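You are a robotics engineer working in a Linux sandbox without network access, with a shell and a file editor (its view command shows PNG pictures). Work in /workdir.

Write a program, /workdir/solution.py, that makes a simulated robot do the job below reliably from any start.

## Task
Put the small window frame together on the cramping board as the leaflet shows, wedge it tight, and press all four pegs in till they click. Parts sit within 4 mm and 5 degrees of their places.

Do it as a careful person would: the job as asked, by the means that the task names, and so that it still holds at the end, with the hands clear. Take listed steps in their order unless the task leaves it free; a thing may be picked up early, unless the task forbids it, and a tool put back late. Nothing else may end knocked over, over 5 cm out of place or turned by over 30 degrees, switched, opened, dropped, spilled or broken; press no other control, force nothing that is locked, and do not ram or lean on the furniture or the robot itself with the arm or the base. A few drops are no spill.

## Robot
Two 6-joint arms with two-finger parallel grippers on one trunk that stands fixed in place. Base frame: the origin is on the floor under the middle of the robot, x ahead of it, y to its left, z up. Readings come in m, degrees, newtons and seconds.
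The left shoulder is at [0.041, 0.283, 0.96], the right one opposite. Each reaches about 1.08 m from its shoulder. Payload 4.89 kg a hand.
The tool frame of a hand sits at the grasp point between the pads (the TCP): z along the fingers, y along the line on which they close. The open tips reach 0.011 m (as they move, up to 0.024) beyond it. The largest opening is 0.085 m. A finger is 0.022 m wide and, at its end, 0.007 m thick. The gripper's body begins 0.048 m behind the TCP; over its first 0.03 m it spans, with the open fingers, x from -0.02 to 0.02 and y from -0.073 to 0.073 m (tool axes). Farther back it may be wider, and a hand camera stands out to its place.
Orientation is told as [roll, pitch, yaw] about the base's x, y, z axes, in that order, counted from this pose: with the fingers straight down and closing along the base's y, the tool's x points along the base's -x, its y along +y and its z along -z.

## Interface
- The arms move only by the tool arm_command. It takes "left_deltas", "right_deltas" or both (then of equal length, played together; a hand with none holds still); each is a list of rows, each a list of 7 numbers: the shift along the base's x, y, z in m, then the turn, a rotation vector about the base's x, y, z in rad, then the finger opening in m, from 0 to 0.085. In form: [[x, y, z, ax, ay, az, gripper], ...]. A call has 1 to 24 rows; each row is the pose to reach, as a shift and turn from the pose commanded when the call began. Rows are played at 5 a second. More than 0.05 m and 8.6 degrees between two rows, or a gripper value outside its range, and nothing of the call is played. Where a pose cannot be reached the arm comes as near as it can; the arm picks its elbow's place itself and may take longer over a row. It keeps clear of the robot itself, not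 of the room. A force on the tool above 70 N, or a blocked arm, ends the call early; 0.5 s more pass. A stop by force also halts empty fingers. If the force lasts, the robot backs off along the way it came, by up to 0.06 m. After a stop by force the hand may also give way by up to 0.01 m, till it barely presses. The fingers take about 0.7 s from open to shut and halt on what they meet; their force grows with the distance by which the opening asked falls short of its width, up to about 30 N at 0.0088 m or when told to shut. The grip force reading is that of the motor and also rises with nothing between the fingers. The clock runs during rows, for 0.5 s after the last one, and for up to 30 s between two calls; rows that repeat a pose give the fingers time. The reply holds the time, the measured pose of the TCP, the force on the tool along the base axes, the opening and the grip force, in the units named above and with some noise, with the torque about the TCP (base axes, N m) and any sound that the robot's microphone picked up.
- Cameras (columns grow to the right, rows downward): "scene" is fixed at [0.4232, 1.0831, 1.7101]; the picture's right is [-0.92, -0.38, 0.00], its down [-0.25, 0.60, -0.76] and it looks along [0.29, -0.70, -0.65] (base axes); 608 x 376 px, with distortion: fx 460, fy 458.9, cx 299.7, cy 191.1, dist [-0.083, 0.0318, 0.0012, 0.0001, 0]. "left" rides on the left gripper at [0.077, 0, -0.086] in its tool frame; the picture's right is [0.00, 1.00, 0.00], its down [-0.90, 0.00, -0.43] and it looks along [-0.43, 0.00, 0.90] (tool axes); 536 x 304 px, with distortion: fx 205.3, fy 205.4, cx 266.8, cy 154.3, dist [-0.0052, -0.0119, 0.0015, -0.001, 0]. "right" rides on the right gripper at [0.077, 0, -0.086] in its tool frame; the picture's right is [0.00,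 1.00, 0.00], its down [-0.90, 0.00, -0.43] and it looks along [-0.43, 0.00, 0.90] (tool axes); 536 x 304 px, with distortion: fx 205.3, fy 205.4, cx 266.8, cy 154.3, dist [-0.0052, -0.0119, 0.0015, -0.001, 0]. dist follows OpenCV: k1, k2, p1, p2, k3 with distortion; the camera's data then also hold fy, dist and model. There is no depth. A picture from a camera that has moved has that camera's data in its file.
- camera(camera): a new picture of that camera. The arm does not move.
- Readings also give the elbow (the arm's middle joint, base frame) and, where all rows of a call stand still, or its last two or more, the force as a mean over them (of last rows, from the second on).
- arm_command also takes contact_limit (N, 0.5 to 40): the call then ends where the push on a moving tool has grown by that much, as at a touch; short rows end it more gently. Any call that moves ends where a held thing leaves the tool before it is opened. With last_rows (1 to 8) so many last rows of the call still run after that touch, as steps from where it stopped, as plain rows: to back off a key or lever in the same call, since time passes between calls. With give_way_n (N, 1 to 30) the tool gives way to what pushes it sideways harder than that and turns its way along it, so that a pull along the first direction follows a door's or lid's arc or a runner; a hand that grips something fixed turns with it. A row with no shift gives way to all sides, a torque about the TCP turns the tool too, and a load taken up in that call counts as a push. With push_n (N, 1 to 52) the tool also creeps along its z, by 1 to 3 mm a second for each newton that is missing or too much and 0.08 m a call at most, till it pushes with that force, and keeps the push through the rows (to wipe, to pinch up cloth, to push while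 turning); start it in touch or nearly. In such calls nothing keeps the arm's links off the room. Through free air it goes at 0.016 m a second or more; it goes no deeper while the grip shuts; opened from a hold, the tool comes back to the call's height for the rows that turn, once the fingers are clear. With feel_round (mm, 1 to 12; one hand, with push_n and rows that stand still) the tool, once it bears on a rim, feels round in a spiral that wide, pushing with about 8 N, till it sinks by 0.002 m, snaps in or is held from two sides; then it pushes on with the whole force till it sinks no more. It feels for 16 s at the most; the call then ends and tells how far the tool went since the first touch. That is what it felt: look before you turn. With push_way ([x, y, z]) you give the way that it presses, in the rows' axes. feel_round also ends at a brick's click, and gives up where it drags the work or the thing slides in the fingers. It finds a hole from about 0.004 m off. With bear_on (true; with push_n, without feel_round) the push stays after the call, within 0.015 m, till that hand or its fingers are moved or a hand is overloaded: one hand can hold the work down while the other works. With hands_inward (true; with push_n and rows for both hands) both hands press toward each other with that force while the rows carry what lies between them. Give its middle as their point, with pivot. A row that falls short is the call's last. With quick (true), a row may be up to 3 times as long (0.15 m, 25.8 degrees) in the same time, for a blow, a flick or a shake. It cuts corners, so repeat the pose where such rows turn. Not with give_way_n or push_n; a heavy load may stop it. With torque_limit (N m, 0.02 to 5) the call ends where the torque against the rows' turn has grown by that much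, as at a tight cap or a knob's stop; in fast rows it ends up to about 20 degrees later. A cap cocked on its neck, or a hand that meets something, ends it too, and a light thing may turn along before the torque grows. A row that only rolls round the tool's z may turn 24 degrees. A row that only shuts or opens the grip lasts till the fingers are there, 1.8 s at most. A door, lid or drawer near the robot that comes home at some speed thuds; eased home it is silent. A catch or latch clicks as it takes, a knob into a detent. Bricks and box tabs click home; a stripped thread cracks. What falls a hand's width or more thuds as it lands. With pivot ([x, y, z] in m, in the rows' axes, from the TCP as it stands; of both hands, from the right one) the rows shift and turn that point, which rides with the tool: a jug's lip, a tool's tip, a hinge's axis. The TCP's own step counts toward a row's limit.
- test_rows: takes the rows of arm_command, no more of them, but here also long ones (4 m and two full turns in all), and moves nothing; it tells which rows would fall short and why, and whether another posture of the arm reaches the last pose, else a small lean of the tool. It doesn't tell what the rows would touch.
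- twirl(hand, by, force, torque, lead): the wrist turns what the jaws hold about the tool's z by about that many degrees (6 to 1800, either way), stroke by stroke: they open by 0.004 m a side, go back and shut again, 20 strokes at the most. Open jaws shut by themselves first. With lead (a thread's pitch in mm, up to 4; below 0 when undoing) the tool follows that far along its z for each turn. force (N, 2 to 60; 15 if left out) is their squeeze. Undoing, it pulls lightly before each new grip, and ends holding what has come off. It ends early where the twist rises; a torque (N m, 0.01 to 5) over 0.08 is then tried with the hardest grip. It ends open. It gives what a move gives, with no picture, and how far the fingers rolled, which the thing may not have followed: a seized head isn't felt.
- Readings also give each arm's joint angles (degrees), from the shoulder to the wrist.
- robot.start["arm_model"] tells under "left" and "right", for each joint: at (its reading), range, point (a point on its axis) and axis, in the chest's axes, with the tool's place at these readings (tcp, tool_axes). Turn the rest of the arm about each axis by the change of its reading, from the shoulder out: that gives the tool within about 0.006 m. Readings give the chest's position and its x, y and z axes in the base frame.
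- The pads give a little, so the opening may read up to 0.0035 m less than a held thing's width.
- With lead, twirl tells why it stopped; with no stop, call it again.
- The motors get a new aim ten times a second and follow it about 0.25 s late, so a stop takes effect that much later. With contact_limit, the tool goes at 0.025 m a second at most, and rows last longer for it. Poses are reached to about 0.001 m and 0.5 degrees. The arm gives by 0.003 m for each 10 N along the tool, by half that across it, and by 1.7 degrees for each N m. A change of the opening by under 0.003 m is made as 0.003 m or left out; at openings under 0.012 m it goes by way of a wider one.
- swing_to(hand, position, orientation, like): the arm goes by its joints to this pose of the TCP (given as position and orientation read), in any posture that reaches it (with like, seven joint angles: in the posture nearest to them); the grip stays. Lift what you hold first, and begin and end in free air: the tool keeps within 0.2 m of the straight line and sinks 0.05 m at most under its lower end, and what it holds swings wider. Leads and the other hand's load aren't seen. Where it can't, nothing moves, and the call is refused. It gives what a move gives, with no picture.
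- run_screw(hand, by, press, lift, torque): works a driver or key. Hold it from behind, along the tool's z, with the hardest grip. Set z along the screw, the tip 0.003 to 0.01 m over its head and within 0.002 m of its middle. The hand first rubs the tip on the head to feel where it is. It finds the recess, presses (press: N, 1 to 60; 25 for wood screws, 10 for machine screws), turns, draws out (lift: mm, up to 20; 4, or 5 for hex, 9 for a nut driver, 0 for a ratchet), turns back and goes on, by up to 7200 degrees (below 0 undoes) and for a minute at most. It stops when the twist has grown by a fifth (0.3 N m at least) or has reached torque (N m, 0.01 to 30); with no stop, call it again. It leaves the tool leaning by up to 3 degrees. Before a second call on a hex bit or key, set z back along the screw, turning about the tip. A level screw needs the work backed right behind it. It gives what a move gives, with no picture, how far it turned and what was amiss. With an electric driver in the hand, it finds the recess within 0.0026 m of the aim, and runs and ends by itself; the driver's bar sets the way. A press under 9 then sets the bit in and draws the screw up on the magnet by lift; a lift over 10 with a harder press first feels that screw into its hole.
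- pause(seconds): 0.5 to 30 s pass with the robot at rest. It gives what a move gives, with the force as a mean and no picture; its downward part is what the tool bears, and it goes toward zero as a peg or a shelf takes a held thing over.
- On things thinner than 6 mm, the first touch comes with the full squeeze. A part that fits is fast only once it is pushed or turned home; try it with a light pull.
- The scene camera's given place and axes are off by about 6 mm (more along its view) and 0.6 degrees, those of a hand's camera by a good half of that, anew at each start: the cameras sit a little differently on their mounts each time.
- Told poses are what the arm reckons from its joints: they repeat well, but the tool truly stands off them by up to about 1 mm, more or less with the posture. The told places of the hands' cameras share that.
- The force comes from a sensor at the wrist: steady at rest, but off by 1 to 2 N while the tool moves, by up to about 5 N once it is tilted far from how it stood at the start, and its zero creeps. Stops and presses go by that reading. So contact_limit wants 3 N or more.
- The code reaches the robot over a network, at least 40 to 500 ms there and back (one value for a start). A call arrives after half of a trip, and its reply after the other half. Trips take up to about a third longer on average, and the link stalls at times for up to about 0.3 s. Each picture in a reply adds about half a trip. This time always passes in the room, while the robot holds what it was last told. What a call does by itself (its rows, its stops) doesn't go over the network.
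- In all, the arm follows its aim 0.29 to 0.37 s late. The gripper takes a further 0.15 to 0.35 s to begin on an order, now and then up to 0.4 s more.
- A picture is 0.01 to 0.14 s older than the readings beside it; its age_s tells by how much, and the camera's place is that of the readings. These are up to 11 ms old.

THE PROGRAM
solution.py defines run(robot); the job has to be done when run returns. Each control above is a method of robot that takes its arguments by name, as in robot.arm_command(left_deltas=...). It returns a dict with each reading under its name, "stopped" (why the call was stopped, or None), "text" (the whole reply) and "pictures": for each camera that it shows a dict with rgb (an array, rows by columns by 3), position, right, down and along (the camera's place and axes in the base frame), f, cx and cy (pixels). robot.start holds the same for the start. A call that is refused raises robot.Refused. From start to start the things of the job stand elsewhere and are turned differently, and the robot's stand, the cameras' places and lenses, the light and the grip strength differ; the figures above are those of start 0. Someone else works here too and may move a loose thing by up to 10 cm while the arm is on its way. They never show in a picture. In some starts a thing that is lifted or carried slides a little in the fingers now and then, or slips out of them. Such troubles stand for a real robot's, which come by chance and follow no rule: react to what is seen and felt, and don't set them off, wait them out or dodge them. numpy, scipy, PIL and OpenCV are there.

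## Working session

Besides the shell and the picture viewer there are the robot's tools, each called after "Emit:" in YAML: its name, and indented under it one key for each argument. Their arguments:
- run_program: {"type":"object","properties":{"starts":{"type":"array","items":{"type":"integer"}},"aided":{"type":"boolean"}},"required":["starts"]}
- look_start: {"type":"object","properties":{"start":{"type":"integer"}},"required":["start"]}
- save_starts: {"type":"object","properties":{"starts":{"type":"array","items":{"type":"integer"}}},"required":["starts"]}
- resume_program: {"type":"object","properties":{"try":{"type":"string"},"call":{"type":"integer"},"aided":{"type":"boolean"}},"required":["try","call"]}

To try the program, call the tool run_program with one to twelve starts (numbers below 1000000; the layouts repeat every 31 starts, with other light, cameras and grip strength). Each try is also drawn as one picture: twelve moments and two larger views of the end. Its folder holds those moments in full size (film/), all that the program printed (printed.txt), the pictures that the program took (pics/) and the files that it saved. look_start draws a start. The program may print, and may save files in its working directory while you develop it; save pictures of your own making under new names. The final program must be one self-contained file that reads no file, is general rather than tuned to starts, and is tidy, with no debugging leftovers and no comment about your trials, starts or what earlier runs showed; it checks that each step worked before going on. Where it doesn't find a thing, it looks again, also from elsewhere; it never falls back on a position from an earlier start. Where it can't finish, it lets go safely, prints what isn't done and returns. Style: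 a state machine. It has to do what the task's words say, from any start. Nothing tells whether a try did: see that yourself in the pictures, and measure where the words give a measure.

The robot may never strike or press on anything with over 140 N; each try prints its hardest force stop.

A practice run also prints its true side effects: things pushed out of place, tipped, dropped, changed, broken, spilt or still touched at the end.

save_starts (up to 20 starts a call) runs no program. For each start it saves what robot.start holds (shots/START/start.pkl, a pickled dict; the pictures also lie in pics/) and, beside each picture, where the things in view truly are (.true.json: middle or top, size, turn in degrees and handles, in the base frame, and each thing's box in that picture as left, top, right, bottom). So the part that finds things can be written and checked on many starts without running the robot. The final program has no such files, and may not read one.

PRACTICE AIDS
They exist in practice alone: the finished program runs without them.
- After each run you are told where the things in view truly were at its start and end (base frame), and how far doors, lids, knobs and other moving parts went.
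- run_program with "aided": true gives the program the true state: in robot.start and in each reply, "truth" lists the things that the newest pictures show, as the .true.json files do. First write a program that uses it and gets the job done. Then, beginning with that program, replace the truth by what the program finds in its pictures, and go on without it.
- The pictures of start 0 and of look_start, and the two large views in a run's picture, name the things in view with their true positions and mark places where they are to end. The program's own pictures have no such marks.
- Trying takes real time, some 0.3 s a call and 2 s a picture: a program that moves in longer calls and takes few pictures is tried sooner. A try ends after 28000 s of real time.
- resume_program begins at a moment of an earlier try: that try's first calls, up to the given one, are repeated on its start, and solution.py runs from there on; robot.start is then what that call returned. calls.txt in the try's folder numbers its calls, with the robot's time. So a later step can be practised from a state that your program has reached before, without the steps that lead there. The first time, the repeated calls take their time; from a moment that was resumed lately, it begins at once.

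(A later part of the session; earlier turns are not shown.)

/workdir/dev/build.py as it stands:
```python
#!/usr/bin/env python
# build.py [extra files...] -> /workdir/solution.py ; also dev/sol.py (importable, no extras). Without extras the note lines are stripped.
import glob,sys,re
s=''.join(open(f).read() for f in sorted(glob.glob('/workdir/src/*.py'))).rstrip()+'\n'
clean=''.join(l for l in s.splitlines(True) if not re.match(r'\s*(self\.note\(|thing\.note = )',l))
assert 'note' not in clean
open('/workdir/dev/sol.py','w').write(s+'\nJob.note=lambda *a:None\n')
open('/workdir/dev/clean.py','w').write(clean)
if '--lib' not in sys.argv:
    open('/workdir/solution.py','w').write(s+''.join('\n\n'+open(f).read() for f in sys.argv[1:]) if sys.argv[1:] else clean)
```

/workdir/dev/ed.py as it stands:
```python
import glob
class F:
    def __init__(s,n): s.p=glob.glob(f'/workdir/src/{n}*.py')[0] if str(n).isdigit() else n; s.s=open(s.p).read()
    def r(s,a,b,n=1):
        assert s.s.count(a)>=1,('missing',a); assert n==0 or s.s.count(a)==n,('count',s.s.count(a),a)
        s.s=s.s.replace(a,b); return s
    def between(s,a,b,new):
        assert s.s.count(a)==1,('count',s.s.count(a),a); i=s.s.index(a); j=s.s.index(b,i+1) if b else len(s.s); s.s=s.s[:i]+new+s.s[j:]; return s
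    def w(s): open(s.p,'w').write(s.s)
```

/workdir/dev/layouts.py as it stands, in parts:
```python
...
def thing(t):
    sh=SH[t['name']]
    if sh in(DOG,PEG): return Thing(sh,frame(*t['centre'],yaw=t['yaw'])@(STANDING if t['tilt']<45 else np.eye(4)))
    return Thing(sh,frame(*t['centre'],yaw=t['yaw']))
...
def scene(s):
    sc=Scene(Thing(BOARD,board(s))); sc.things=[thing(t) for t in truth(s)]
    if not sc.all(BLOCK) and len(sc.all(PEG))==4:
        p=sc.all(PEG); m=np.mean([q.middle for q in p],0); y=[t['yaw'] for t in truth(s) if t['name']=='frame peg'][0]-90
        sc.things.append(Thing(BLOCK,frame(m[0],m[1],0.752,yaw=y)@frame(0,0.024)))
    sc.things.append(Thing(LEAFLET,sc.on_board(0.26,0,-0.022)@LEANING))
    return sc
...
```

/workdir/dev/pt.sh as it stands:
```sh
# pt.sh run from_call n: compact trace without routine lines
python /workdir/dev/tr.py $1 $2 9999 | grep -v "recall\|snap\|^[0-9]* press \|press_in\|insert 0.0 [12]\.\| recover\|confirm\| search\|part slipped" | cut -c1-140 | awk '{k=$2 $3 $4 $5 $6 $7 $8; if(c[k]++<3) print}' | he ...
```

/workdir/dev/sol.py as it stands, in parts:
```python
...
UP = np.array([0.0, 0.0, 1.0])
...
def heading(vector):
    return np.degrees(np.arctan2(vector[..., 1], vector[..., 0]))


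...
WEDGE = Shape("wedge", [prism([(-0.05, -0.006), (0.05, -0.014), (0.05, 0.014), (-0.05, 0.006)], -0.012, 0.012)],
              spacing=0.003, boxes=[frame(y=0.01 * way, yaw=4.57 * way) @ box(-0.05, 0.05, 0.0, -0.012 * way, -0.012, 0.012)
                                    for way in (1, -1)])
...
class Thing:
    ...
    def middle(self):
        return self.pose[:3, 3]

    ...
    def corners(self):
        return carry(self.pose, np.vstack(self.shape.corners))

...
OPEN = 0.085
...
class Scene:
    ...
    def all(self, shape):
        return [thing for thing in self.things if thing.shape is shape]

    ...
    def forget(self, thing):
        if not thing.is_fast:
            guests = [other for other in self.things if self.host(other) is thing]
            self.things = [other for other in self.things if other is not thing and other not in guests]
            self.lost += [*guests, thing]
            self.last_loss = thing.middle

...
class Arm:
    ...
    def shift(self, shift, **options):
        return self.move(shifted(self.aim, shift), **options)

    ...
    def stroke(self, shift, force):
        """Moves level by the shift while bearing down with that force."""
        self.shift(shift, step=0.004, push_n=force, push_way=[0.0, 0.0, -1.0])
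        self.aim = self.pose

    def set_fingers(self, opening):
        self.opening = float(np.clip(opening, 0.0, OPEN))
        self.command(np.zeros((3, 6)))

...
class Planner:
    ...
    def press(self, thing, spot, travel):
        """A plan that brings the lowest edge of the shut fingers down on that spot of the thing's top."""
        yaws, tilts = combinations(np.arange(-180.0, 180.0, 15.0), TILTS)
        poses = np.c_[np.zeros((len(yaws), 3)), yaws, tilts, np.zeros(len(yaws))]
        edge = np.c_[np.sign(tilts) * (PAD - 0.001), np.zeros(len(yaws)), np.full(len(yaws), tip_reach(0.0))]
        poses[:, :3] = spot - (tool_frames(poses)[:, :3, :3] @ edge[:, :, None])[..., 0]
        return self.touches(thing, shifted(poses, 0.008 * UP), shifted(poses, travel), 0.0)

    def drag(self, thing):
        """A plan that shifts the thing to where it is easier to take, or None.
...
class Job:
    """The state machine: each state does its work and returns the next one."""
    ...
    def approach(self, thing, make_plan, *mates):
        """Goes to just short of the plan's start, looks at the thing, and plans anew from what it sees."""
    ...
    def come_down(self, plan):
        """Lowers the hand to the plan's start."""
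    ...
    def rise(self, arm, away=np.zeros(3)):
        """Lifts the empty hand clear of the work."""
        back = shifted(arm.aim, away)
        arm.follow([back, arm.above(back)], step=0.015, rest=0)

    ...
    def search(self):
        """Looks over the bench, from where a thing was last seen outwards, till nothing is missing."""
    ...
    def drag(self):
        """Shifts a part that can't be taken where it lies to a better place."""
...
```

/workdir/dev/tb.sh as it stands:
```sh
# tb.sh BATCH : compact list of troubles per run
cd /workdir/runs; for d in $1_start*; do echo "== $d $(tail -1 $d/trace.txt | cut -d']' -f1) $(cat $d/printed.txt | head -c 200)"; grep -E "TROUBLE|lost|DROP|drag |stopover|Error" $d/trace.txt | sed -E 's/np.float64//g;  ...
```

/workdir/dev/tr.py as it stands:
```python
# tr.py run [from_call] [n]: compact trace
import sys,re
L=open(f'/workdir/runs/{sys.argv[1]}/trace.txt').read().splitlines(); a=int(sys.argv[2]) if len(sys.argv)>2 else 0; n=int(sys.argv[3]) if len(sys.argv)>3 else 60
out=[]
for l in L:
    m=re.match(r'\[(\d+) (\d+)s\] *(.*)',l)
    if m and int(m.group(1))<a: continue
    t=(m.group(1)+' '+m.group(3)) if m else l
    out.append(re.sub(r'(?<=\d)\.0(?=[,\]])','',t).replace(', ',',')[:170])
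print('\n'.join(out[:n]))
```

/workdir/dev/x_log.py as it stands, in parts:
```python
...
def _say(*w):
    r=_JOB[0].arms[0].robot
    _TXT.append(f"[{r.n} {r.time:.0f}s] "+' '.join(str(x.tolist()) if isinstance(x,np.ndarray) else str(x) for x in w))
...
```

Emit:
run_program:
  starts: [75,85,86,87,88,89,90,91,92,93,94,95]

```text
start 75: the program ran to its end; ended at 2074 s after 563 calls; force stops 0; side effects: none; picture: runs/026_start75/film.png
truly, at the start (base frame, m): frame stile middle [0.862, 0.13, 0.755], turned 176.0 degrees; frame rail middle [0.793, -0.424, 0.755], turned 0.0 degrees; cramp wedge middle [0.76, 0.298, 0.752], turned -130.0 degrees; frame stile middle [0.826, 0.196, 0.755], turned -179.0 degrees; frame rail middle [0.759, -0.565, 0.755], turned 7.0 degrees; cramp wedge middle [1.039, 0.263, 0.752], turned -68.0 degrees; round dog middle [0.919, -0.599, 0.77], turned -90.0 degrees; round dog middle [1.073, -0.418, 0.77], turned -117.0 degrees; frame peg middle [0.937, -0.337, 0.773], turned 0.0 degrees; frame peg middle [0.936, -0.381, 0.773], turned 0.0 degrees; frame peg middle [0.936, -0.425, 0.773], turned 0.0 degrees; frame peg middle [0.936, -0.469, 0.773], turned 0.0 degrees; peg block middle [0.96, -0.403, 0.752], turned -90.0 degrees
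truly, at the end (base frame, m): frame stile middle [0.958, -0.13, 0.777], turned 90.0 degrees; frame rail middle [0.883, -0.035, 0.777], turned 0.0 degrees; cramp wedge middle [0.778, -0.043, 0.774], turned -95.0 degrees; frame stile middle [0.808, -0.13, 0.777], turned -90.0 degrees; frame rail middle [0.883, -0.225, 0.777], turned 0.0 degrees; cramp wedge middle [0.75, 0.14, 0.752], turned -1.0 degrees; round dog middle [0.755, -0.045, 0.772], turned -53.0 degrees; round dog middle [0.755, -0.215, 0.772], turned -121.0 degrees; frame peg middle [0.937, -0.337, 0.773], turned 0.0 degrees; frame peg middle [0.936, -0.381, 0.773], turned 0.0 degrees; baluster middle [0.788, 0.58, 0.829], turned -90.0 degrees
truly, parts that move: power switch turns from 0 (shut) to 90 (open) degrees: 90 at the start, 90 to 90 on the way, 90 at the end
Not done: right wedge, far left peg, far right peg, near left peg, near right peg

start 85: the program ran to its end; ended at 783 s after 412 calls; force stops 0; side effects: none; picture: runs/026_start85/film.png
truly, at the start (base frame, m): frame stile middle [0.778, 0.221, 0.755], turned 177.0 degrees; frame rail middle [0.647, -0.278, 0.755], turned 97.0 degrees; cramp wedge middle [0.782, 0.404, 0.752], turned 84.0 degrees; frame stile middle [0.949, 0.463, 0.755], turned 80.0 degrees; frame rail middle [0.737, -0.466, 0.755], turned 132.0 degrees; cramp wedge middle [0.705, 0.512, 0.752], turned 70.0 degrees; round dog middle [0.768, -0.299, 0.77], turned 130.0 degrees; round dog middle [1.025, -0.338, 0.77], turned 169.0 degrees; frame peg middle [0.87, -0.306, 0.773], turned 13.0 degrees; frame peg middle [0.88, -0.349, 0.773], turned 13.0 degrees; frame peg middle [0.89, -0.392, 0.773], turned 13.0 degrees; frame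 peg middle [0.9, -0.435, 0.773], turned 13.0 degrees; peg block middle [0.908, -0.365, 0.752], turned -77.0 degrees
truly, at the end (base frame, m): frame stile middle [0.908, -0.03, 0.777], turned 90.0 degrees; frame rail middle [0.833, -0.125, 0.777], turned 180.0 degrees; cramp wedge middle [0.728, -0.112, 0.774], turned -95.0 degrees; frame stile middle [0.758, -0.03, 0.777], turned -90.0 degrees; frame rail middle [0.833, 0.065, 0.777], turned 180.0 degrees; cramp wedge middle [0.728, 0.058, 0.774], turned -95.0 degrees; round dog middle [0.705, 0.055, 0.772], turned 154.0 degrees; round dog middle [0.705, -0.115, 0.772], turned -177.0 degrees; frame peg middle [0.903, 0.065, 0.791], turned 42.0 degrees; frame peg middle [0.763, 0.065, 0.791], turned 41.0 degrees; frame peg middle [0.903, -0.125, 0.791], turned 15.0 degrees; frame peg middle [0.763, -0.125, 0.791], turned 48.0 degrees; baluster middle [0.738, 0.68, 0.829], turned -90.0 degrees; planer plug middle [0.433, -0.66, 0.62], turned -90.0 degrees
truly, parts that move: power switch turns from 0 (shut) to 90 (open) degrees: 90 at the start, 90 to 90 on the way, 90 at the end
The frame is together, wedged and pegged.

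start 86: the program ran to its end; ended at 929 s after 427 calls; force stops 0; side effects: none; picture: runs/026_start86/film.png
truly, at the start (base frame, m): frame stile middle [0.806, 0.133, 0.755], turned -177.0 degrees; frame rail middle [0.743, -0.343, 0.755], turned 8.0 degrees; cramp wedge middle [0.73, 0.372, 0.752], turned -61.0 degrees; frame stile middle [0.857, 0.228, 0.755], turned -170.0 degrees; frame rail middle [0.729, -0.492, 0.755], turned -90.0 degrees; cramp wedge middle [0.81, 0.063, 0.752], turned 8.0 degrees; round dog middle [0.906, -0.596, 0.77], turned -167.0 degrees; round dog middle [0.968, -0.248, 0.77], turned -67.0 degrees; frame peg middle [0.908, -0.394, 0.773], turned -1.0 degrees; frame peg middle [0.907, -0.438, 0.773], turned -1.0 degrees; frame peg middle [0.907, -0.482, 0.773], turned -1.0 degrees; frame peg middle [0.906, -0.526, 0.773], turned -1.0 degrees
truly, at the end (base frame, m): frame stile middle [0.908, -0.13, 0.777], turned 90.0 degrees; frame rail middle [0.833, -0.225, 0.777], turned 0.0 degrees; cramp wedge middle [0.728, -0.042, 0.774], turned -95.0 degrees; frame stile middle [0.758, -0.13, 0.777], turned -90.0 degrees; frame rail middle [0.833, -0.035, 0.777], turned 0.0 degrees; cramp wedge middle [0.728, -0.213, 0.774], turned -95.0 degrees; round dog middle [0.705, -0.045, 0.772], turned -127.0 degrees; round dog middle [0.705, -0.215, 0.772], turned -59.0 degrees; frame peg middle [0.763, -0.225, 0.791], turned 13.0 degrees; frame peg middle [0.903, -0.035, 0.791], turned 42.0 degrees; baluster middle [0.738, 0.58, 0.829], turned -90.0 degrees
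The frame is together, wedged and pegged.

start 87: the program ran to its end; ended at 803 s after 405 calls; force stops 0; side effects: none; picture: runs/026_start87/film.png
truly, at the start (base frame, m): frame stile middle [0.913, 0.188, 0.755], turned 175.0 degrees; frame rail middle [0.774, -0.481, 0.755], turned 173.0 degrees; cramp wedge middle [0.74, 0.306, 0.752], turned -167.0 degrees; frame stile middle [0.959, 0.29, 0.755], turned 170.0 degrees; frame rail middle [0.769, -0.379, 0.755], turned -172.0 degrees; cramp wedge middle [0.891, 0.407, 0.752], turned -87.0 degrees; round dog middle [0.855, -0.261, 0.77], turned 157.0 degrees; round dog middle [0.8, -0.259, 0.77], turned -103.0 degrees; frame peg middle [0.945, -0.247, 0.773], turned -3.0 degrees; frame peg middle [0.943, -0.291, 0.773], turned -3.0 degrees; frame peg middle [0.942, -0.335, 0.773], turned -3.0 degrees; frame peg middle [0.94, -0.379, 0.773], turned -3.0 degrees
truly, at the end (base frame, m): frame stile middle [0.808, -0.029, 0.777], turned -90.0 degrees; frame rail middle [0.883, -0.125, 0.777], turned 180.0 degrees; cramp wedge middle [0.778, 0.058, 0.774], turned -95.0 degrees; frame stile middle [0.958, -0.03, 0.777], turned 90.0 degrees; frame rail middle [0.883, 0.065, 0.777], turned 180.0 degrees; cramp wedge middle [0.778, -0.112, 0.774], turned -95.0 degrees; round dog middle [0.755, 0.055, 0.772], turned -175.0 degrees; round dog middle [0.755, -0.115, 0.772], turned -93.0 degrees; frame peg middle [0.953, 0.065, 0.791], turned 22.0 degrees; frame peg middle [0.813, 0.066, 0.791], turned 43.0 degrees; frame peg middle [0.953, -0.125, 0.791], turned 9.0 degrees; frame peg middle [0.813, -0.124, 0.791], turned 9.0 degrees; power switch middle [0.444, -0.72, 0.875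], turned to 90.0 degrees (shut 0.0, open 90.0)
truly, parts that move: power switch turns from 0 (shut) to 90 (open) degrees: 90 at the start, 90 to 90 on the way, 90 at the end
The frame is together, wedged and pegged.

start 88: the program ran to its end; ended at 808 s after 414 calls; force stops 0; side effects: none; picture: runs/026_start88/film.png
truly, at the start (base frame, m): frame stile middle [0.789, 0.118, 0.755], turned -179.0 degrees; frame rail middle [0.732, -0.369, 0.755], turned 13.0 degrees; cramp wedge middle [0.782, 0.204, 0.752], turned 136.0 degrees; frame stile middle [0.827, 0.411, 0.755], turned 178.0 degrees; frame rail middle [0.729, -0.551, 0.755], turned -57.0 degrees; cramp wedge middle [0.628, 0.245, 0.752], turned 98.0 degrees; round dog middle [1.05, -0.534, 0.77], turned 57.0 degrees; round dog middle [0.858, -0.424, 0.77], turned -12.0 degrees; frame peg middle [0.908, -0.413, 0.773], turned 6.0 degrees; frame peg middle [0.913, -0.457, 0.773], turned 6.0 degrees; frame peg middle [0.917, -0.501, 0.773], turned 6.0 degrees; frame peg middle [0.922, -0.545, 0.773], turned 6.0 degrees
truly, at the end (base frame, m): frame stile middle [0.908, -0.13, 0.777], turned 90.0 degrees; frame rail middle [0.833, -0.034, 0.777], turned 0.0 degrees; cramp wedge middle [0.728, -0.211, 0.774], turned -95.0 degrees; frame stile middle [0.758, -0.129, 0.777], turned -90.0 degrees; frame rail middle [0.833, -0.224, 0.777], turned 0.0 degrees; cramp wedge middle [0.728, -0.041, 0.774], turned -95.0 degrees; round dog middle [0.705, -0.215, 0.772], turned 64.0 degrees; round dog middle [0.705, -0.045, 0.772], turned 15.0 degrees; frame peg middle [0.903, -0.225, 0.791], turned 15.0 degrees; frame peg middle [0.763, -0.224, 0.791], turned 2.0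 degrees; frame peg middle [0.763, -0.034, 0.791], turned 37.0 degrees; frame peg middle [0.903, -0.035, 0.791], turned 74.0 degrees; baluster middle [0.738, 0.58, 0.829], turned -90.0 degrees; drilled block middle [0.738, 0.58, 0.752], turned -90.0 degrees
truly, parts that move: power switch turns from 0 (shut) to 90 (open) degrees: 90 at the start, 90 to 90 on the way, 90 at the end
The frame is together, wedged and pegged.

start 89: the program ran to its end; ended at 970 s after 451 calls; force stops 0; side effects: none; picture: runs/026_start89/film.png
truly, at the start (base frame, m): frame stile middle [0.968, 0.342, 0.755], turned 16.0 degrees; frame rail middle [0.719, -0.165, 0.755], turned 7.0 degrees; cramp wedge middle [0.683, 0.413, 0.752], turned -13.0 degrees; frame stile middle [0.823, 0.494, 0.755], turned -7.0 degrees; frame rail middle [0.748, -0.301, 0.755], turned -83.0 degrees; cramp wedge middle [0.744, 0.307, 0.752], turned -102.0 degrees; round dog middle [1.005, -0.311, 0.77], turned 6.0 degrees; round dog middle [0.875, -0.369, 0.77], turned 142.0 degrees; frame peg middle [0.875, -0.159, 0.773], turned -5.0 degrees; frame peg middle [0.872, -0.203, 0.773], turned -5.0 degrees; frame peg middle [0.868, -0.247, 0.773], turned -5.0 degrees; frame peg middle [0.865, -0.29, 0.773], turned -5.0 degrees
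truly, at the end (base frame, m): frame stile middle [0.758, 0.071, 0.777], turned -90.0 degrees; frame rail middle [0.833, 0.165, 0.777], turned 0.0 degrees; cramp wedge middle [0.728, 0.158, 0.774], turned -95.0 degrees; frame stile middle [0.908, 0.07, 0.777], turned 90.0 degrees; frame rail middle [0.833, -0.025, 0.777], turned 0.0 degrees; cramp wedge middle [0.728, -0.013, 0.774], turned -95.0 degrees; round dog middle [0.705, -0.015, 0.772], turned 34.0 degrees; round dog middle [0.705, 0.155, 0.772], turned 177.0 degrees; frame peg middle [0.903, 0.165, 0.791], turned 31.0 degrees; frame peg middle [0.763, 0.166, 0.791], turned 17.0 degrees; frame peg middle [0.903, -0.025, 0.791], turned 11.0 degrees; power switch middle [0.394, -0.62, 0.875], turned to 90.0 degrees (shut 0.0, open 90.0); planer plug middle [0.433, -0.56, 0.62], turned -90.0 degrees
truly, parts that move: power switch turns from 0 (shut) to 90 (open) degrees: 90 at the start, 90 to 90 on the way, 90 at the end
The frame is together, wedged and pegged.

start 90: the program ran to its end; ended at 1035 s after 457 calls; force stops 0; side effects: none; picture: runs/026_start90/film.png
truly, at the start (base frame, m): frame stile middle [0.854, 0.124, 0.755], turned 178.0 degrees; frame rail middle [0.741, -0.384, 0.755], turned 5.0 degrees; cramp wedge middle [0.769, 0.285, 0.752], turned -47.0 degrees; frame stile middle [0.774, 0.2, 0.755], turned 178.0 degrees; frame rail middle [0.75, -0.515, 0.755], turned 171.0 degrees; cramp wedge middle [1.019, 0.268, 0.752], turned -20.0 degrees; round dog middle [1.042, -0.457, 0.77], turned -117.0 degrees; round dog middle [0.764, -0.323, 0.77], turned -138.0 degrees; frame peg middle [0.888, -0.354, 0.773], turned 0.0 degrees; frame peg middle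 [0.887, -0.398, 0.773], turned 0.0 degrees; frame peg middle [0.887, -0.442, 0.773], turned 0.0 degrees; frame peg middle [0.887, -0.486, 0.773], turned 0.0 degrees
truly, at the end (base frame, m): frame stile middle [0.758, -0.128, 0.777], turned -90.0 degrees; frame rail middle [0.833, -0.224, 0.777], turned 0.0 degrees; cramp wedge middle [0.727, -0.043, 0.774], turned -95.0 degrees; frame stile middle [0.908, -0.13, 0.777], turned 90.0 degrees; frame rail middle [0.833, -0.034, 0.777], turned 180.0 degrees; cramp wedge middle [0.728, -0.213, 0.774], turned -95.0 degrees; round dog middle [0.705, -0.215, 0.772], turned -91.0 degrees; round dog middle [0.705, -0.045, 0.772], turned -108.0 degrees; frame peg middle [0.903, -0.035, 0.791], turned 29.0 degrees; frame peg middle [0.903, -0.225, 0.791], turned 14.0 degrees; frame peg middle [0.763, -0.033, 0.791], turned 30.0 degrees; frame peg middle [0.763, -0.223, 0.791], turned 15.0 degrees; baluster middle [0.738, 0.58, 0.829], turned -90.0 degrees; drilled block middle [0.738, 0.58, 0.752], turned -90.0 degrees
The frame is together, wedged and pegged.

start 91: the program ran to its end; ended at 1070 s after 516 calls; force stops 0; side effects: none; picture: runs/026_start91/film.png
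truly, at the start (base frame, m): frame stile middle [0.806, 0.301, 0.755], turned 174.0 degrees; frame rail middle [0.9, -0.371, 0.755], turned 2.0 degrees; cramp wedge middle [0.769, 0.547, 0.752], turned -115.0 degrees; frame stile middle [0.9, 0.396, 0.755], turned -1.0 degrees; frame rail middle [0.684, -0.212, 0.755], turned 113.0 degrees; cramp wedge middle [0.998, 0.52, 0.752], turned -121.0 degrees; round dog middle [0.967, 0.116, 0.77], turned -34.0 degrees; round dog middle [0.771, -0.134, 0.77], turned 56.0 degrees; frame peg middle [0.926, -0.17, 0.773], turned 4.0 degrees; frame peg middle [0.929, -0.213, 0.773], turned 4.0 degrees; frame peg middle [0.933, -0.257, 0.773], turned 4.0 degrees; frame peg middle [0.936, -0.301, 0.773], turned 4.0 degrees; peg block middle [0.955, -0.234, 0.752], turned -86.0 degrees
truly, at the end (base frame, m): frame stile middle [0.908, 0.07, 0.777], turned 90.0 degrees; frame rail middle [0.833, 0.165, 0.777], turned 0.0 degrees; cramp wedge middle [0.728, 0.158, 0.774], turned -95.0 degrees; frame stile middle [0.758, 0.07, 0.777], turned -90.0 degrees; frame rail middle [0.833, -0.025, 0.777], turned 180.0 degrees; cramp wedge middle [0.728, -0.013, 0.774], turned -95.0 degrees; round dog middle [0.705, -0.015, 0.772], turned -51.0 degrees; round dog middle [0.705, 0.155, 0.772], turned 86.0 degrees; frame peg middle [0.903, -0.025, 0.791], turned 10.0 degrees; frame peg middle [0.763, 0.165, 0.791], turned 24.0 degrees; frame peg middle [0.903, 0.165, 0.791], turned 26.0 degrees; power switch middle [0.394, -0.62, 0.875], turned to 90.0 degrees (shut 0.0, open 90.0); planer plug middle [0.433, -0.56, 0.62], turned -90.0 degrees
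truly, parts that move: power switch turns from 0 (shut) to 90 (open) degrees: 90 at the start, 90 to 90 on the way, 90 at the end
The frame is together, wedged and pegged.

start 92: the program ran to its end; ended at 914 s after 423 calls; force stops 0; side effects: none; picture: runs/026_start92/film.png
truly, at the start (base frame, m): frame stile middle [0.804, 0.103, 0.755], turned -170.0 degrees; frame rail middle [0.725, -0.403, 0.755], turned -2.0 degrees; cramp wedge middle [0.73, 0.309, 0.752], turned -135.0 degrees; frame stile middle [0.889, 0.202, 0.755], turned -179.0 degrees; frame rail middle [0.829, -0.546, 0.755], turned 86.0 degrees; cramp wedge middle [0.913, 0.405, 0.752], turned -5.0 degrees; round dog middle [0.966, -0.183, 0.77], turned -26.0 degrees; round dog middle [0.983, -0.267, 0.77], turned -11.0 degrees; frame peg middle [0.898, -0.349, 0.773], turned 6.0 degrees; frame peg middle [0.903, -0.393, 0.773], turned 6.0 degrees; frame peg middle [0.908, -0.437, 0.773], turned 6.0 degrees; frame peg middle [0.913, -0.48, 0.773], turned 6.0 degrees; power switch middle [0.394, -0.82, 0.875], turned to 90.0 degrees (shut 0.0, open 90.0); baluster middle [0.738, 0.58, 0.829], turned -90.0 degrees
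truly, at the end (base frame, m): frame stile middle [0.908, -0.13, 0.777], turned 90.0 degrees; frame rail middle [0.833, -0.035, 0.777], turned 0.0 degrees; cramp wedge middle [0.728, -0.213, 0.774], turned -95.0 degrees; frame stile middle [0.758, -0.13, 0.777], turned -90.0 degrees; frame rail middle [0.833, -0.225, 0.777], turned 180.0 degrees; cramp wedge middle [0.728, -0.042, 0.774], turned -95.0 degrees; round dog middle [0.705, -0.215, 0.772], turned -26.0 degrees; round dog middle [0.705, -0.045, 0.772], turned 9.0 degrees; frame peg middle [0.903, -0.225, 0.791], turned 15.0 degrees; frame peg middle [0.903, -0.035, 0.791], turned 33.0 degrees; frame peg middle [0.763, -0.225, 0.791], turned 15.0 degrees; frame peg middle [0.763, -0.035, 0.791], turned 30.0 degrees; baluster middle [0.738, 0.58, 0.829], turned -90.0 degrees; drilled block middle [0.738, 0.58, 0.752], turned -90.0 degrees
truly, parts that move: power switch turns from 0 (shut) to 90 (open) degrees: 90 at the start, 90 to 90 on the way, 90 at the end
The frame is together, wedged and pegged.

start 93: the program ran to its end; ended at 958 s after 413 calls; force stops 0; side effects: none; picture: runs/026_start93/film.png
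truly, at the start (base frame, m): frame stile middle [0.801, 0.255, 0.755], turned 166.0 degrees; frame rail middle [0.723, -0.202, 0.755], turned -178.0 degrees; cramp wedge middle [0.73, 0.524, 0.752], turned -32.0 degrees; frame stile middle [0.797, 0.356, 0.755], turned -179.0 degrees; frame rail middle [0.728, -0.336, 0.755], turned 47.0 degrees; cramp wedge middle [0.875, 0.472, 0.752], turned 18.0 degrees; round dog middle [1.006, -0.205, 0.77], turned 105.0 degrees; round dog middle [0.94, -0.216, 0.77], turned -174.0 degrees; frame peg middle [0.881, -0.275, 0.773], turned -13.0 degrees; frame peg middle [0.871, -0.318, 0.773], turned -13.0 degrees; frame peg middle [0.861, -0.361, 0.773], turned -13.0 degrees; frame peg middle [0.851, -0.404, 0.773], turned -13.0 degrees
truly, at the end (base frame, m): frame stile middle [0.758, 0.021, 0.777], turned -90.0 degrees; frame rail middle [0.833, -0.074, 0.777], turned 180.0 degrees; cramp wedge middle [0.728, -0.062, 0.774], turned -95.0 degrees; frame stile middle [0.908, 0.02, 0.777], turned 90.0 degrees; frame rail middle [0.833, 0.116, 0.777], turned 0.0 degrees; cramp wedge middle [0.728, 0.109, 0.774], turned -95.0 degrees; round dog middle [0.705, -0.065, 0.772], turned 124.0 degrees; round dog middle [0.705, 0.105, 0.772], turned -138.0 degrees; frame peg middle [0.763, 0.116, 0.791], turned 18.0 degrees; frame peg middle [0.903, 0.115, 0.791], turned 10.0 degrees; power switch middle [0.394, -0.67, 0.875], turned to 90.0 degrees (shut 0.0, open 90.0); planer plug middle [0.433, -0.61, 0.62], turned -90.0 degrees
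truly, parts that move: power switch turns from 0 (shut) to 90 (open) degrees: 90 at the start, 90 to 90 on the way, 90 at the end
The frame is together, wedged and pegged.

start 94: the program ran to its end; ended at 890 s after 411 calls; force stops 0; side effects: none; picture: runs/026_start94/film.png
truly, at the start (base frame, m): frame stile middle [0.768, 0.305, 0.755], turned 17.0 degrees; frame rail middle [0.747, -0.151, 0.755], turned 6.0 degrees; cramp wedge middle [0.712, 0.601, 0.752], turned 114.0 degrees; frame stile middle [0.808, 0.4, 0.755], turned 180.0 degrees; frame rail middle [0.675, -0.318, 0.755], turned 105.0 degrees; cramp wedge middle [0.768, 0.49, 0.752], turned -12.0 degrees; round dog middle [0.831, -0.297, 0.77], turned 61.0 degrees; round dog middle [0.807, -0.246, 0.77], turned 122.0 degrees; frame peg middle [0.889, -0.174, 0.773], turned 0.0 degrees; frame peg middle [0.889, -0.218, 0.773], turned 0.0 degrees; frame peg middle [0.889, -0.262, 0.773], turned 0.0 degrees; frame peg middle [0.889, -0.306, 0.773], turned 0.0 degrees
truly, at the end (base frame, m): frame stile middle [0.758, 0.068, 0.777], turned -90.0 degrees; frame rail middle [0.833, -0.026, 0.777], turned 0.0 degrees; cramp wedge middle [0.728, -0.012, 0.774], turned -95.0 degrees; frame stile middle [0.908, 0.069, 0.777], turned 90.0 degrees; frame rail middle [0.833, 0.164, 0.777], turned -179.0 degrees; cramp wedge middle [0.728, 0.158, 0.774], turned -95.0 degrees; round dog middle [0.705, 0.155, 0.772], turned 93.0 degrees; round dog middle [0.705, -0.015, 0.772], turned 135.0 degrees; frame peg middle [0.903, 0.164, 0.791], turned 32.0 degrees; frame peg middle [0.903, -0.026, 0.791], turned 5.0 degrees; frame peg middle [0.763, -0.027, 0.791], turned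 26.0 degrees; frame peg middle [0.763, 0.163, 0.791], turned 29.0 degrees; power switch middle [0.394, -0.62, 0.875], turned to 90.0 degrees (shut 0.0, open 90.0); planer plug middle [0.433, -0.56, 0.62], turned -90.0 degrees
truly, parts that move: power switch turns from 0 (shut) to 90 (open) degrees: 90 at the start, 90 to 90 on the way, 90 at the end
The frame is together, wedged and pegged.

start 95: the program ran to its end; ended at 910 s after 449 calls; force stops 0; side effects: none; picture: runs/026_start95/film.png
truly, at the start (base frame, m): frame stile middle [0.842, 0.151, 0.755], turned 166.0 degrees; frame rail middle [0.729, -0.358, 0.755], turned -4.0 degrees; cramp wedge middle [0.877, 0.388, 0.752], turned -12.0 degrees; frame stile middle [0.911, 0.264, 0.755], turned -177.0 degrees; frame rail middle [0.762, -0.47, 0.755], turned -161.0 degrees; cramp wedge middle [0.865, 0.332, 0.752], turned 1.0 degrees; round dog middle [0.996, -0.304, 0.77], turned -125.0 degrees; round dog middle [0.892, -0.288, 0.752], turned -93.0 degrees; frame peg middle [0.889, -0.326, 0.773], turned 0.0 degrees; frame peg middle [0.889, -0.37, 0.773], turned 0.0 degrees; frame peg middle [0.889, -0.414, 0.773], turned 0.0 degrees; frame peg middle [0.889, -0.458, 0.773], turned 0.0 degrees; power switch middle [0.394, -0.77, 0.875], turned to 90.0 degrees (shut 0.0, open 90.0); planer plug middle [0.433, -0.71, 0.62], turned -90.0 degrees
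truly, at the end (base frame, m): frame stile middle [0.758, -0.08, 0.777], turned -90.0 degrees; frame rail middle [0.833, 0.015, 0.777], turned 0.0 degrees; cramp wedge middle [0.728, -0.163, 0.774], turned -95.0 degrees; frame stile middle [0.908, -0.081, 0.777], turned 90.0 degrees; frame rail middle [0.833, -0.175, 0.777], turned 180.0 degrees; cramp wedge middle [0.728, 0.008, 0.774], turned -95.0 degrees; round dog middle [0.705, 0.005, 0.772], turned -94.0 degrees; round dog middle [0.705, -0.165, 0.772], turned -177.0 degrees; frame peg middle [0.903, -0.176, 0.791], turned 17.0 degrees; frame peg middle [0.763, -0.175, 0.791], turned 9.0 degrees; frame peg middle [0.903, 0.014, 0.791], turned 39.0 degrees; frame peg middle [0.763, 0.015, 0.791], turned 31.0 degrees
truly, parts that move: power switch turns from 0 (shut) to 90 (open) degrees: 90 at the start, 90 to 90 on the way, 90 at the end
The frame is together, wedged and pegged.
```

```bash
cd /workdir && sh dev/tb.sh 026 110 14
```

```text
== 026_start75 [563 2074s Not done: right wedge, far left peg, far right peg, near left peg, near right peg
245 drag right wedge [261.0,477.9,-22.0] 26.9 pic 59
247 drag left [1.035,0.264,0.798,0.0,30.0,0.0] [0.975,0.264,0.79,0.0,30.0,0.0]
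256 lost wedge [0.979,0.264,0.752] (0.15,1.0) pic 60
268 drag right wedge [240.1,478.1,-22.0] 13.1 pic 67
270 drag left [1.016,0.264,0.798,0.0,25.0,0.0] [0.956,0.264,0.79,0.0,25.0,0.0]
279 lost wedge [0.958,0.264,0.752] (0.14,1.0) pic 68
291 drag right wedge [243.8,478.8,-22.0] 11.3 pic 75
293 drag left [1.02,0.265,0.798,-15.0,25.0,0.0] [0.93,0.265,0.79,-15.0,25.0,0.0]
302 lost wedge [0.931,0.265,0.752] (0.06,1.0) pic 76
314 drag right wedge [246.2,479.7,-22.0] 10.7 pic 83
316 drag left [1.023,0.266,0.798,0.0,25.0,0.0] [0.933,0.266,0.79,0.0,25.0,0.0]
325 lost wedge [0.934,0.266,0.752] (0.05,1.0) pic 84
337 drag right wedge [248.8,479.8,-22.0] 9.5 pic 91
339 drag left [1.025,0.266,0.798,-30.0,25.0,0.0] [0.935,0.266,0.79,-30.0,25.0,0.0]
== 026_start85 [412 783s The frame is together, wedged and pegged.
== 026_start86 [427 929s The frame is together, wedged and pegged.
251 drag right wedge [82.3,278.6,-22.0] 102.5 pic 62
253 drag left [0.81,0.063,0.796,-15.0,0.0,0.0] [0.821,0.091,0.788,-15.0,0.0,0.0]
== 026_start87 [405 802s The frame is together, wedged and pegged.
== 026_start88 [414 808s The frame is together, wedged and pegged.
== 026_start89 [451 969s The frame is together, wedged and pegged.
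242 TROUBLE the fingers came down on something
247 lost wedge [0.683,0.412,0.752] (0.17,1.0) pic 58
== 026_start90 [457 1034s The frame is together, wedged and pegged.
77 lost stile [0.908,-0.13,0.777] (0.22,0.76) pic 24
== 026_start91 [516 1070s The frame is together, wedged and pegged.
162 TROUBLE the stile slipped from the fingers
== 026_start92 [423 914s The frame is together, wedged and pegged.
== 026_start93 [413 958s The frame is together, wedged and pegged.
== 026_start94 [411 890s The frame is together, wedged and pegged.
== 026_start95 [449 910s The frame is together, wedged and pegged.
220 plan right stopover 7.9 [0.894,-0.282,0.763,81.625,5.0,0.0] [0.708,-0.445,0.762,-45.213,0.0,-0.0]
```

```bash
cd /workdir && sh dev/pt.sh 026_start75 195 26; echo; sh dev/pt.sh 026_start90 55 16; echo; sh dev/pt.sh 026_start91 40 44; grep -h "drag" runs/0*_start13/trace.txt | head -5; ls -d runs/*_start13 runs/*_start44
```

```text
197 bring right dog pic 49
199 plan right transfer 1.7 [1.065,-0.418,0.801,7.277,30,-0] [0.747,-0.214,0.803,4.201,30,-0]
203 insert right dog pic 50
214 bring left wedge pic 52
217 plan left transfer 0.3 [0.752,0.29,0.769,50.113,0,0] [0.75,-0.123,0.791,69.989,-0,-0]
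222 grip 23.1 0.96 0.57 [-0,0.2,-0]
222 put_down left wedge pic 54
226 steady 1.03 1.03 [0,0,0] [-0,0,0]
228 down -0.0
233 drive_wedge left wedge [-21.9,-67.3,0] 15.6 pic 56
235 push left [0.728,-0.175,0.793,332.262,5,0] [0.766,-0.102,0.793,332.262,5,0]
240 drive False [0.4,0.2,-0.3] [0,-0.9,-0.7]
241 wedge left True (0.88,0.68) -0.1
245 bring right wedge pic 59
245 drag right wedge [261,477.9,-22] 26.9 pic 59
247 drag left [1.035,0.264,0.798,0,30,0] [0.975,0.264,0.79,0,30,0]
256 lost wedge [0.979,0.264,0.752] (0.15,1.0) pic 60
262 found wedge [1.018,0.264,0.752] [0.15,-0.99,-0] 0.95 pic 63
268 bring right wedge pic 67
268 drag right wedge [240.1,478.1,-22] 13.1 pic 67
270 drag left [1.016,0.264,0.798,0,25,0] [0.956,0.264,0.79,0,25,0]
279 lost wedge [0.958,0.264,0.752] (0.14,1.0) pic 68
285 found wedge [1.022,0.265,0.752] [0.12,-0.99,-0] 0.96 pic 71
291 bring right wedge pic 75
291 drag right wedge [243.8,478.8,-22] 11.3 pic 75
293 drag left [1.02,0.265,0.798,-15,25,0] [0.93,0.265,0.79,-15,25,0]

55 square_up far stile [-65.7,-17.9,0] 0.1 pic 21
62 drive True [-8.6,-0.1,0.1] [-1.4,1,-0.3]
66 square_up far stile [0,-17.8,-0] 0.0 pic 23
73 drive False [0.2,-0.5,-0.6] [0.2,0.9,-0.3]
77 lost stile [0.908,-0.13,0.777] (0.22,0.76) pic 24
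83 found stile [0.818,-0.125,0.777] [0.02,1,0] 0.95 pic 27
89 square_up far stile [-90.2,5.1,-0] 1.0 pic 31
89 bring far stile [-90.2,5.1,-0] 1.0 pic 31
91 plan right transfer 0.2 [0.817,-0.125,0.797,88.933,0,0] [0.803,-0.148,0.797,90.025,-0,-0]
96 grip 40.0 0.97 0.27 [-1.3,0.4,-0]
96 put_down far stile pic 33
99 steady 1.08 1.08 [0,0,0] [0,0,0]
101 down -0.2
106 square_up far stile [-104.7,-17.9,0] 0.0 pic 35
113 drive True [-8.5,-0.3,0.1] [-1.7,1.2,0]
117 square_up far stile [0.1,-18,0] 0.0 pic 37

40 plan left transfer 0.1 [0.806,0.298,0.775,-6.349,0,-0] [0.802,0.049,0.797,-90.185,-0,0]
45 grip 39.9 0.91 0.27 [0.7,-1.7,-0]
45 put_down far stile pic 19
48 steady 1.03 1.03 [0,0,0] [0,0,-0]
50 down -0.1
55 square_up far stile [-103.9,-18.7,-0] 0.1 pic 21
61 drive True [-93.1,0.5,-0.2] [1.9,0.8,0.3]
65 square_up far stile [-79.4,-18.7,-0] 0.0 pic 23
72 drive True [-8.3,0.2,-0.2] [0,1,0.8]
76 square_up far stile [0.1,-18.4,-0] 0.0 pic 25
84 drive True [0.3,-8.2,0.4] [-0.3,-0.7,0.3]
88 bring left rail pic 27
90 plan right transfer 0.4 [0.897,-0.371,0.769,2.132,15,-0] [0.774,0.165,0.791,0.079,15,0]
95 grip 44.0 0.87 0.51 [0.4,-0.2,-0]
95 put_down left rail pic 29
99 steady 0.96 0.96 [0,0,0] [-0,0,-0]
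101 down -0.1
106 slide_in left rail [-55.8,0.1,-0] 0.3 pic 31
114 grip 44.0 0.92 0.44 [0.1,-2,-0]
117 drive True [-5.3,-0.6,-0.2] [1,0.5,1.2]
122 bring right rail pic 34
124 plan left transfer 0.1 [0.683,-0.214,0.769,-67.72,5,-0] [0.777,-0.028,0.791,-0.167,5,0]
129 grip 44.0 0.94 0.48 [-1.3,-0.6,-0]
129 put_down right rail pic 36
132 steady 1.01 1.01 [0,0,0] [0,-0,-0]
134 down -0.2
139 slide_in right rail [-54.7,-0.2,-0] 0.1 pic 38
146 grip 44.0 0.89 0.47 [0.4,-1.7,-0]
149 drive True [-5.2,0.2,0.2] [1.4,1.4,0.6]
154 bring near stile pic 41
156 plan left transfer 0.1 [0.899,0.393,0.775,-1.493,0,-0] [0.702,0.067,0.797,-89.984,-0,0]
161 grip 39.9 0.94 0.27 [0.8,-1.6,-0]
161 put_down near stile pic 43
162 ! [] stopped in row 3 (left hand): the held thing left the tool; the commanded pose is now the 
162 TROUBLE the stile slipped from the fingers
170 found stile [0.899,0.394,0.755] [1,-0.04,-0] 0.99 pic 45
176 bring near stile pic 49
178 plan left transfer 0.3 [0.896,0.394,0.769,-2.431,10,-0] [0.702,0.07,0.791,-90.023,10,0]
183 grip 39.9 0.79 0.26 [0.9,-1.8,-0]
183 put_down near stile pic 51
187 steady 0.92 0.92 [0,0,0] [-0,-0,0]
189 down -0.1
194 slide_in near stile [-53.8,-0.5,-0] 0.1 pic 53
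201 grip 39.9 0.96 0.25 [-0.7,-0.6,-0]
[286 539s] drag right wedge [260.1, 477.0, -22.0] 26.8 pic 68
[288 570s]    drag left [1.035, 0.264, 0.798, -15.0, 25.0, 0.0] [0.976, 0.272, 0.79, -15.0, 25.0, 0.0]
runs/010_start13
runs/011_start13
runs/016_start13ls: cannot access 'runs/*_start44': No such file or directory
```

```bash
cd /workdir/dev && export OMP_NUM_THREADS=1 && python mk_resume.py 026_start75 58 && cat > x_exp.py <<'E'
def _exp(self):
    self.step=self.steps[7]; self.part=max(self.scene.all(WEDGE),key=lambda t:t.middle[0])
    for force in (5.0,10.0,20.0):
        plan = self.approach(self.part, lambda: self.planner.drag(self.part)); arm=plan.arm; before=self.part.pose
        self.come_down(plan); f0=arm.force.copy()
        st=arm.shift(-0.016 * UP, step=0.002, touch=3.0); _say('force',force,'plan',np.round(plan.start,3),np.round(plan.end,3),'free',f0,'touch',st,arm.force,np.round(arm.pose,4))
        for k in range(3):
            arm.stroke(np.r_[(plan.end - plan.start)[:2], 0.0]/3, force); _say('  stroke',arm.force,np.round(arm.pose,4),arm.robot.last['text'][:300].replace('\n',' | '))
        self.rise(arm); arm.set_fingers(OPEN); self.scene.forget(self.part); self.search()
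        self.part=max(self.scene.all(WEDGE),key=lambda t:t.middle[0]); _say('moved',np.round(self.part.middle-before[:3,3],3),np.round(heading(self.part.axis)-heading(before[:3,0])))
Job.experiment=_exp
E
cd ..; python dev/build.py dev/x_log.py dev/x_state.py dev/x_exp.py
```

```text
call 245 ['board', 'leaflet', 'stile', 'stile', 'rail', 'rail', 'peg block', 'peg', 'peg', 'peg', 'peg', 'wedge', 'wedge', 'dog', 'dog']
```

Emit:
resume_program:
  try: "026_start75"
  call: 245

```text
start 75: the program ran to its end; ended at 822 s after 57 calls; force stops 0; side effects: none; picture: runs/027_start75/film.png
truly, at the start (base frame, m): frame stile middle [0.862, 0.13, 0.755], turned 176.0 degrees; frame rail middle [0.793, -0.424, 0.755], turned 0.0 degrees; cramp wedge middle [0.76, 0.298, 0.752], turned -130.0 degrees; frame stile middle [0.826, 0.196, 0.755], turned -179.0 degrees; frame rail middle [0.759, -0.565, 0.755], turned 7.0 degrees; cramp wedge middle [1.039, 0.263, 0.752], turned -68.0 degrees; round dog middle [0.919, -0.599, 0.77], turned -90.0 degrees; round dog middle [1.073, -0.418, 0.77], turned -117.0 degrees; frame peg middle [0.937, -0.337, 0.773], turned 0.0 degrees; frame peg middle [0.936, -0.381, 0.773], turned 0.0 degrees; frame peg middle [0.936, -0.425, 0.773], turned 0.0 degrees; frame peg middle [0.936, -0.469, 0.773], turned 0.0 degrees; peg block middle [0.96, -0.403, 0.752], turned -90.0 degrees
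truly, at the end (base frame, m): frame stile middle [0.958, -0.13, 0.777], turned 90.0 degrees; frame rail middle [0.883, -0.035, 0.777], turned 0.0 degrees; cramp wedge middle [0.778, -0.043, 0.774], turned -95.0 degrees; frame stile middle [0.808, -0.13, 0.777], turned -90.0 degrees; frame rail middle [0.883, -0.225, 0.777], turned 0.0 degrees; cramp wedge middle [0.957, 0.261, 0.752], turned -68.0 degrees; round dog middle [0.755, -0.045, 0.772], turned -53.0 degrees; round dog middle [0.755, -0.215, 0.772], turned -121.0 degrees; leaflet middle [1.143, -0.071, 0.873], turned -95.0 degrees; baluster middle [0.788, 0.58, 0.829], turned -90.0 degrees; drilled block middle [0.788, 0.58, 0.752], turned -90.0 degrees
truly, parts that move: power switch turns from 0 (shut) to 90 (open) degrees: 90 at the start, 90 to 90 on the way, 90 at the end
```

```bash
cd /workdir && cat runs/027_start75/trace.txt | cut -c1-330 | head -24; cat runs/027_start75/printed.txt | tail -4
```

```text
[6 599s] force 5.0 plan [1.035, 0.264, 0.798, 0.0, 30.0, 0.0] [0.975, 0.264, 0.79, 0.0, 30.0, 0.0] free [-1.6, -0.6, -1.3] touch True [-1.8, -0.8, -0.3] [1.0356, 0.2645, 0.7903, -0.0, 30.4, 0.0]
[7 602s]   stroke [1.6, -0.8, 5.0] [1.0161, 0.2644, 0.7902, 0.0, 30.8, 0.0] time: 601.7 | left_position: [1.0161, 0.2644, 0.7902] | left_orientation: [0.0, -30.8, 0.0] | left_ft_force: [1.6, -0.8, 5.0] | left_ft_torque: [0.11, -0.23, 0.06] | left_width: 0.0 | left_finger_force: 18.8 | left_joint angles: [1.5, 68.7, 0.0, 46.7, 14
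[8 604s]   stroke [1.9, -0.4, 5.4] [0.9962, 0.2639, 0.7905, 0.0, 30.9, 0.0] time: 604.0 | left_position: [0.9962, 0.2639, 0.7905] | left_orientation: [0.0, -30.9, 0.0] | left_ft_force: [1.9, -0.4, 5.4] | left_ft_torque: [0.07, -0.19, 0.05] | left_width: 0.0 | left_finger_force: 18.9 | left_joint angles: [1.6, 65.6, 0.0, 53.3, 14
[9 606s]   stroke [1.5, -1.0, 4.5] [0.9758, 0.2636, 0.7904, -0.0, 30.8, 0.0] time: 606.2 | left_position: [0.9758, 0.2636, 0.7904] | left_orientation: [0.0, -30.8, 0.0] | left_ft_force: [1.5, -1.0, 4.5] | left_ft_torque: [0.11, -0.23, 0.07] | left_width: 0.0 | left_finger_force: 19.0 | left_joint angles: [1.6, 62.7, 0.0, 59.3, 1
[11 610s] search right wedge pic 1
[17 620s]   recall wedge [1.038, 0.262, 0.752] 0.0 False
[17 620s]   found wedge [0.982, 0.263, 0.752] [0.43, -0.9, 0.0] 0.97 pic 3
[23 642s]    confirm wedge [0.982, 0.263, 0.752] [(0.97, [0.982, 0.263, 0.752], [0.43, -0.9, 0.0]), (0.9, [0.982, 0.263, 0.752], [0.43, -0.9, 0.0])]
[23 642s] moved [-0.057, -0.001, -0.0] 3.0
[29 713s] force 10.0 plan [0.985, 0.263, 0.798, 0.0, 15.0, 0.0] [0.97, 0.263, 0.79, 0.0, 15.0, 0.0] free [-0.5, -0.6, -0.4] touch True [-0.2, -0.6, 0.4] [0.9842, 0.2639, 0.79, -0.1497, 14.4001, -0.1937]
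[30 714s]   stroke [3.7, -0.5, 9.3] [0.9815, 0.2636, 0.7904, -0.1518, 15.0001, -0.1932] time: 714.4 | left_position: [0.9815, 0.2636, 0.7904] | left_orientation: [-0.2, -15.0, -0.1] | left_ft_force: [3.7, -0.5, 9.3] | left_ft_torque: [0.09, -0.04, 0.03] | left_width: 0.0 | left_finger_force: 18.8 | left_joint angles: [1.4, 67.9,
[31 716s]   stroke [5.1, -2.0, 9.6] [0.9758, 0.2634, 0.79, -0.1776, 15.0002, -0.2898] time: 715.8 | left_position: [0.9758, 0.2634, 0.79] | left_orientation: [-0.3, -15.0, -0.1] | left_ft_force: [5.1, -2.0, 9.6] | left_ft_torque: [0.1, 0.02, 0.04] | left_width: 0.0 | left_finger_force: 18.8 | left_joint angles: [1.4, 66.8, 0.0, 
[32 717s]   stroke [4.7, -1.5, 10.5] [0.9712, 0.2634, 0.7906, -0.1521, 15.1001, -0.1931] time: 717.3 | left_position: [0.9712, 0.2634, 0.7906] | left_orientation: [-0.2, -15.1, -0.1] | left_ft_force: [4.7, -1.5, 10.5] | left_ft_torque: [0.08, -0.01, 0.04] | left_width: 0.0 | left_finger_force: 18.7 | left_joint angles: [1.4, 65.
[34 722s] search right wedge pic 8
[40 732s]   recall wedge [0.968, 0.263, 0.752] 0.97 True
[40 732s] moved [-0.013, -0.0, -0.0] -3.0
[46 803s] force 20.0 plan [0.974, 0.263, 0.798, 0.0, 10.0, 0.0] [0.959, 0.263, 0.79, 0.0, 10.0, 0.0] free [0.0, -0.4, -0.1] touch True [0.0, -0.7, -0.3] [0.972, 0.2635, 0.7896, 0.116, 9.2, 0.0987]
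[47 805s]   stroke [5.9, -1.6, 18.7] [0.9704, 0.2631, 0.7899, 0.1174, 10.0, 0.0985] time: 804.8 | left_position: [0.9704, 0.2631, 0.7899] | left_orientation: [0.1, -10.0, 0.1] | left_ft_force: [5.9, -1.6, 18.7] | left_ft_torque: [0.09, 0.0, 0.02] | left_width: 0.0 | left_finger_force: 18.6 | left_joint angles: [1.5, 68.7, 0.0, 3
[48 806s]   stroke [6.5, -3.0, 18.2] [0.9658, 0.2627, 0.7894, 0.0825, 10.1, -0.0985] time: 806.2 | left_position: [0.9658, 0.2627, 0.7894] | left_orientation: [-0.1, -10.1, 0.1] | left_ft_force: [6.5, -3.0, 18.2] | left_ft_torque: [0.05, 0.02, 0.03] | left_width: 0.0 | left_finger_force: 19.1 | left_joint angles: [1.5, 67.7, 0.0
[49 808s]   stroke [8.2, -4.3, 20.1] [0.961, 0.2613, 0.7904, 0.1, 10.4, 0.0] time: 807.7 | left_position: [0.961, 0.2613, 0.7904] | left_orientation: [0.0, -10.4, 0.1] | left_ft_force: [8.2, -4.3, 20.1] | left_ft_torque: [0.08, -0.11, 0.0] | left_width: 0.0 | left_finger_force: 23.4 | left_joint angles: [1.6, 66.6, 0.0, 41.1, 11
[51 812s] search right wedge pic 12
[57 822s]   recall wedge [0.957, 0.262, 0.752] 0.96 True
[57 822s] moved [-0.012, -0.001, -0.0] -0.0
[57 822s] end [('far stile', [0.0, 0.3, -0.0]), ('left rail', [-1.1, 1.3, -0.0]), ('right rail', [-0.0, 0.5, -0.0]), ('near stile', [0.3, 0.7, -0.0]), ('left dog', [-0.1, 0.2, -0.0]), ('right dog', [0.6, 0.3, -1.2]), ('left wedge', [-0.2, 2.3, -0.3])] cpu 254
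```

```bash
cd /workdir && sed -n '247,256p;270,279p' runs/026_start75/calls.txt | tr '\n' ';'; echo; sed -n 1,10p runs/027_start75/calls.txt | tr '\n' ';';  sed -n 246,256p runs/027_start75/calls.txt | tr '\n' ';'; sed -n '251,262p' runs/026_start86/calls.txt | tr '\n' ';'; python dev/tr.py 026_start86 251 8 | cut -c1-150
```

```text
247 560.1 s camera;248 591.8 s arm_command;249 594.4 s arm_command;250 597.3 s arm_command;251 599.4 s arm_command;252 603.7 s arm_command;253 605.6 s arm_command;254 606.8 s arm_command;255 609.7 s arm_command;256 609.9 s camera;270 675.0 s camera;271 706.6 s arm_command;272 709.3 s arm_command;273 712.1 s arm_command;274 714.3 s arm_command;275 718.5 s arm_command;276 720.6 s arm_command;277 722.1 s arm_command;278 724.5 s arm_command;279 724.8 s camera;
1 3.4 s arm_command;2 6.2 s arm_command;3 10.5 s arm_command;4 10.7 s camera;5 13.5 s arm_command;6 13.7 s camera;7 17.2 s arm_command;8 17.4 s camera;9 20.9 s arm_command;10 21.1 s camera;246 559.9 s arm_command;247 560.1 s camera;248 591.8 s arm_command;249 594.4 s arm_command;250 597.3 s arm_command;251 599.4 s arm_command;252 601.7 s arm_command;253 604.0 s arm_command;254 606.2 s arm_command;255 607.9 s arm_command;256 610.5 s arm_command;251 519.1 s camera;252 551.6 s arm_command;253 551.8 s camera;254 583.1 s arm_command;255 585.5 s arm_command;256 588.3 s arm_command;257 590.3 s arm_command;258 593.0 s arm_command;259 594.6 s arm_command;260 595.9 s arm_command;261 598.3 s arm_command;262 598.4 s camera;251 bring right wedge pic 62
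251 drag right wedge [82.3,278.6,-22] 102.5 pic 62
253 drag left [0.81,0.063,0.796,-15,0,0] [0.821,0.091,0.788,-15,0,0]
262 bring right wedge pic 64
265 plan right transfer 0.4 [0.831,0.092,0.771,8.209,10,-0] [0.705,-0.292,0.793,-108.037,10,-0]
270 grip 23.6 0.99 0.56 [0.3,-0.2,-0]
270 put_down right wedge pic 66
274 steady 1.1 1.1 [0,0,0] [0,-0,0]
```

```bash
cd /workdir/dev && export OMP_NUM_THREADS=1 && python - <<'E'
from ed import F
F(70).r('''                    plan = self.press(thing, thing.middle + thing.shape.size[2] / 2 * UP, distance * way)
''','''                    spot = thing.middle + 0.02 * thing.axis - 0.006 * way
                    plan = self.press(thing, np.r_[spot[:2], thing.corners[:, 2].max()], distance * way)
''').r('''        What would roll under the fingertips is pushed; the rest is drawn along under them.
''','''        What would roll under the fingertips is pushed. The rest is drawn along under them, near its
        trailing edge so that it doesn't tip.
''').w()
F(60).r("self.shift(shift, step=0.004, push_n=force","self.shift(shift, step=0.002, push_n=force").w()
E
cd ..; python dev/build.py dev/x_log.py dev/x_state.py
```

```text
(no output)
```

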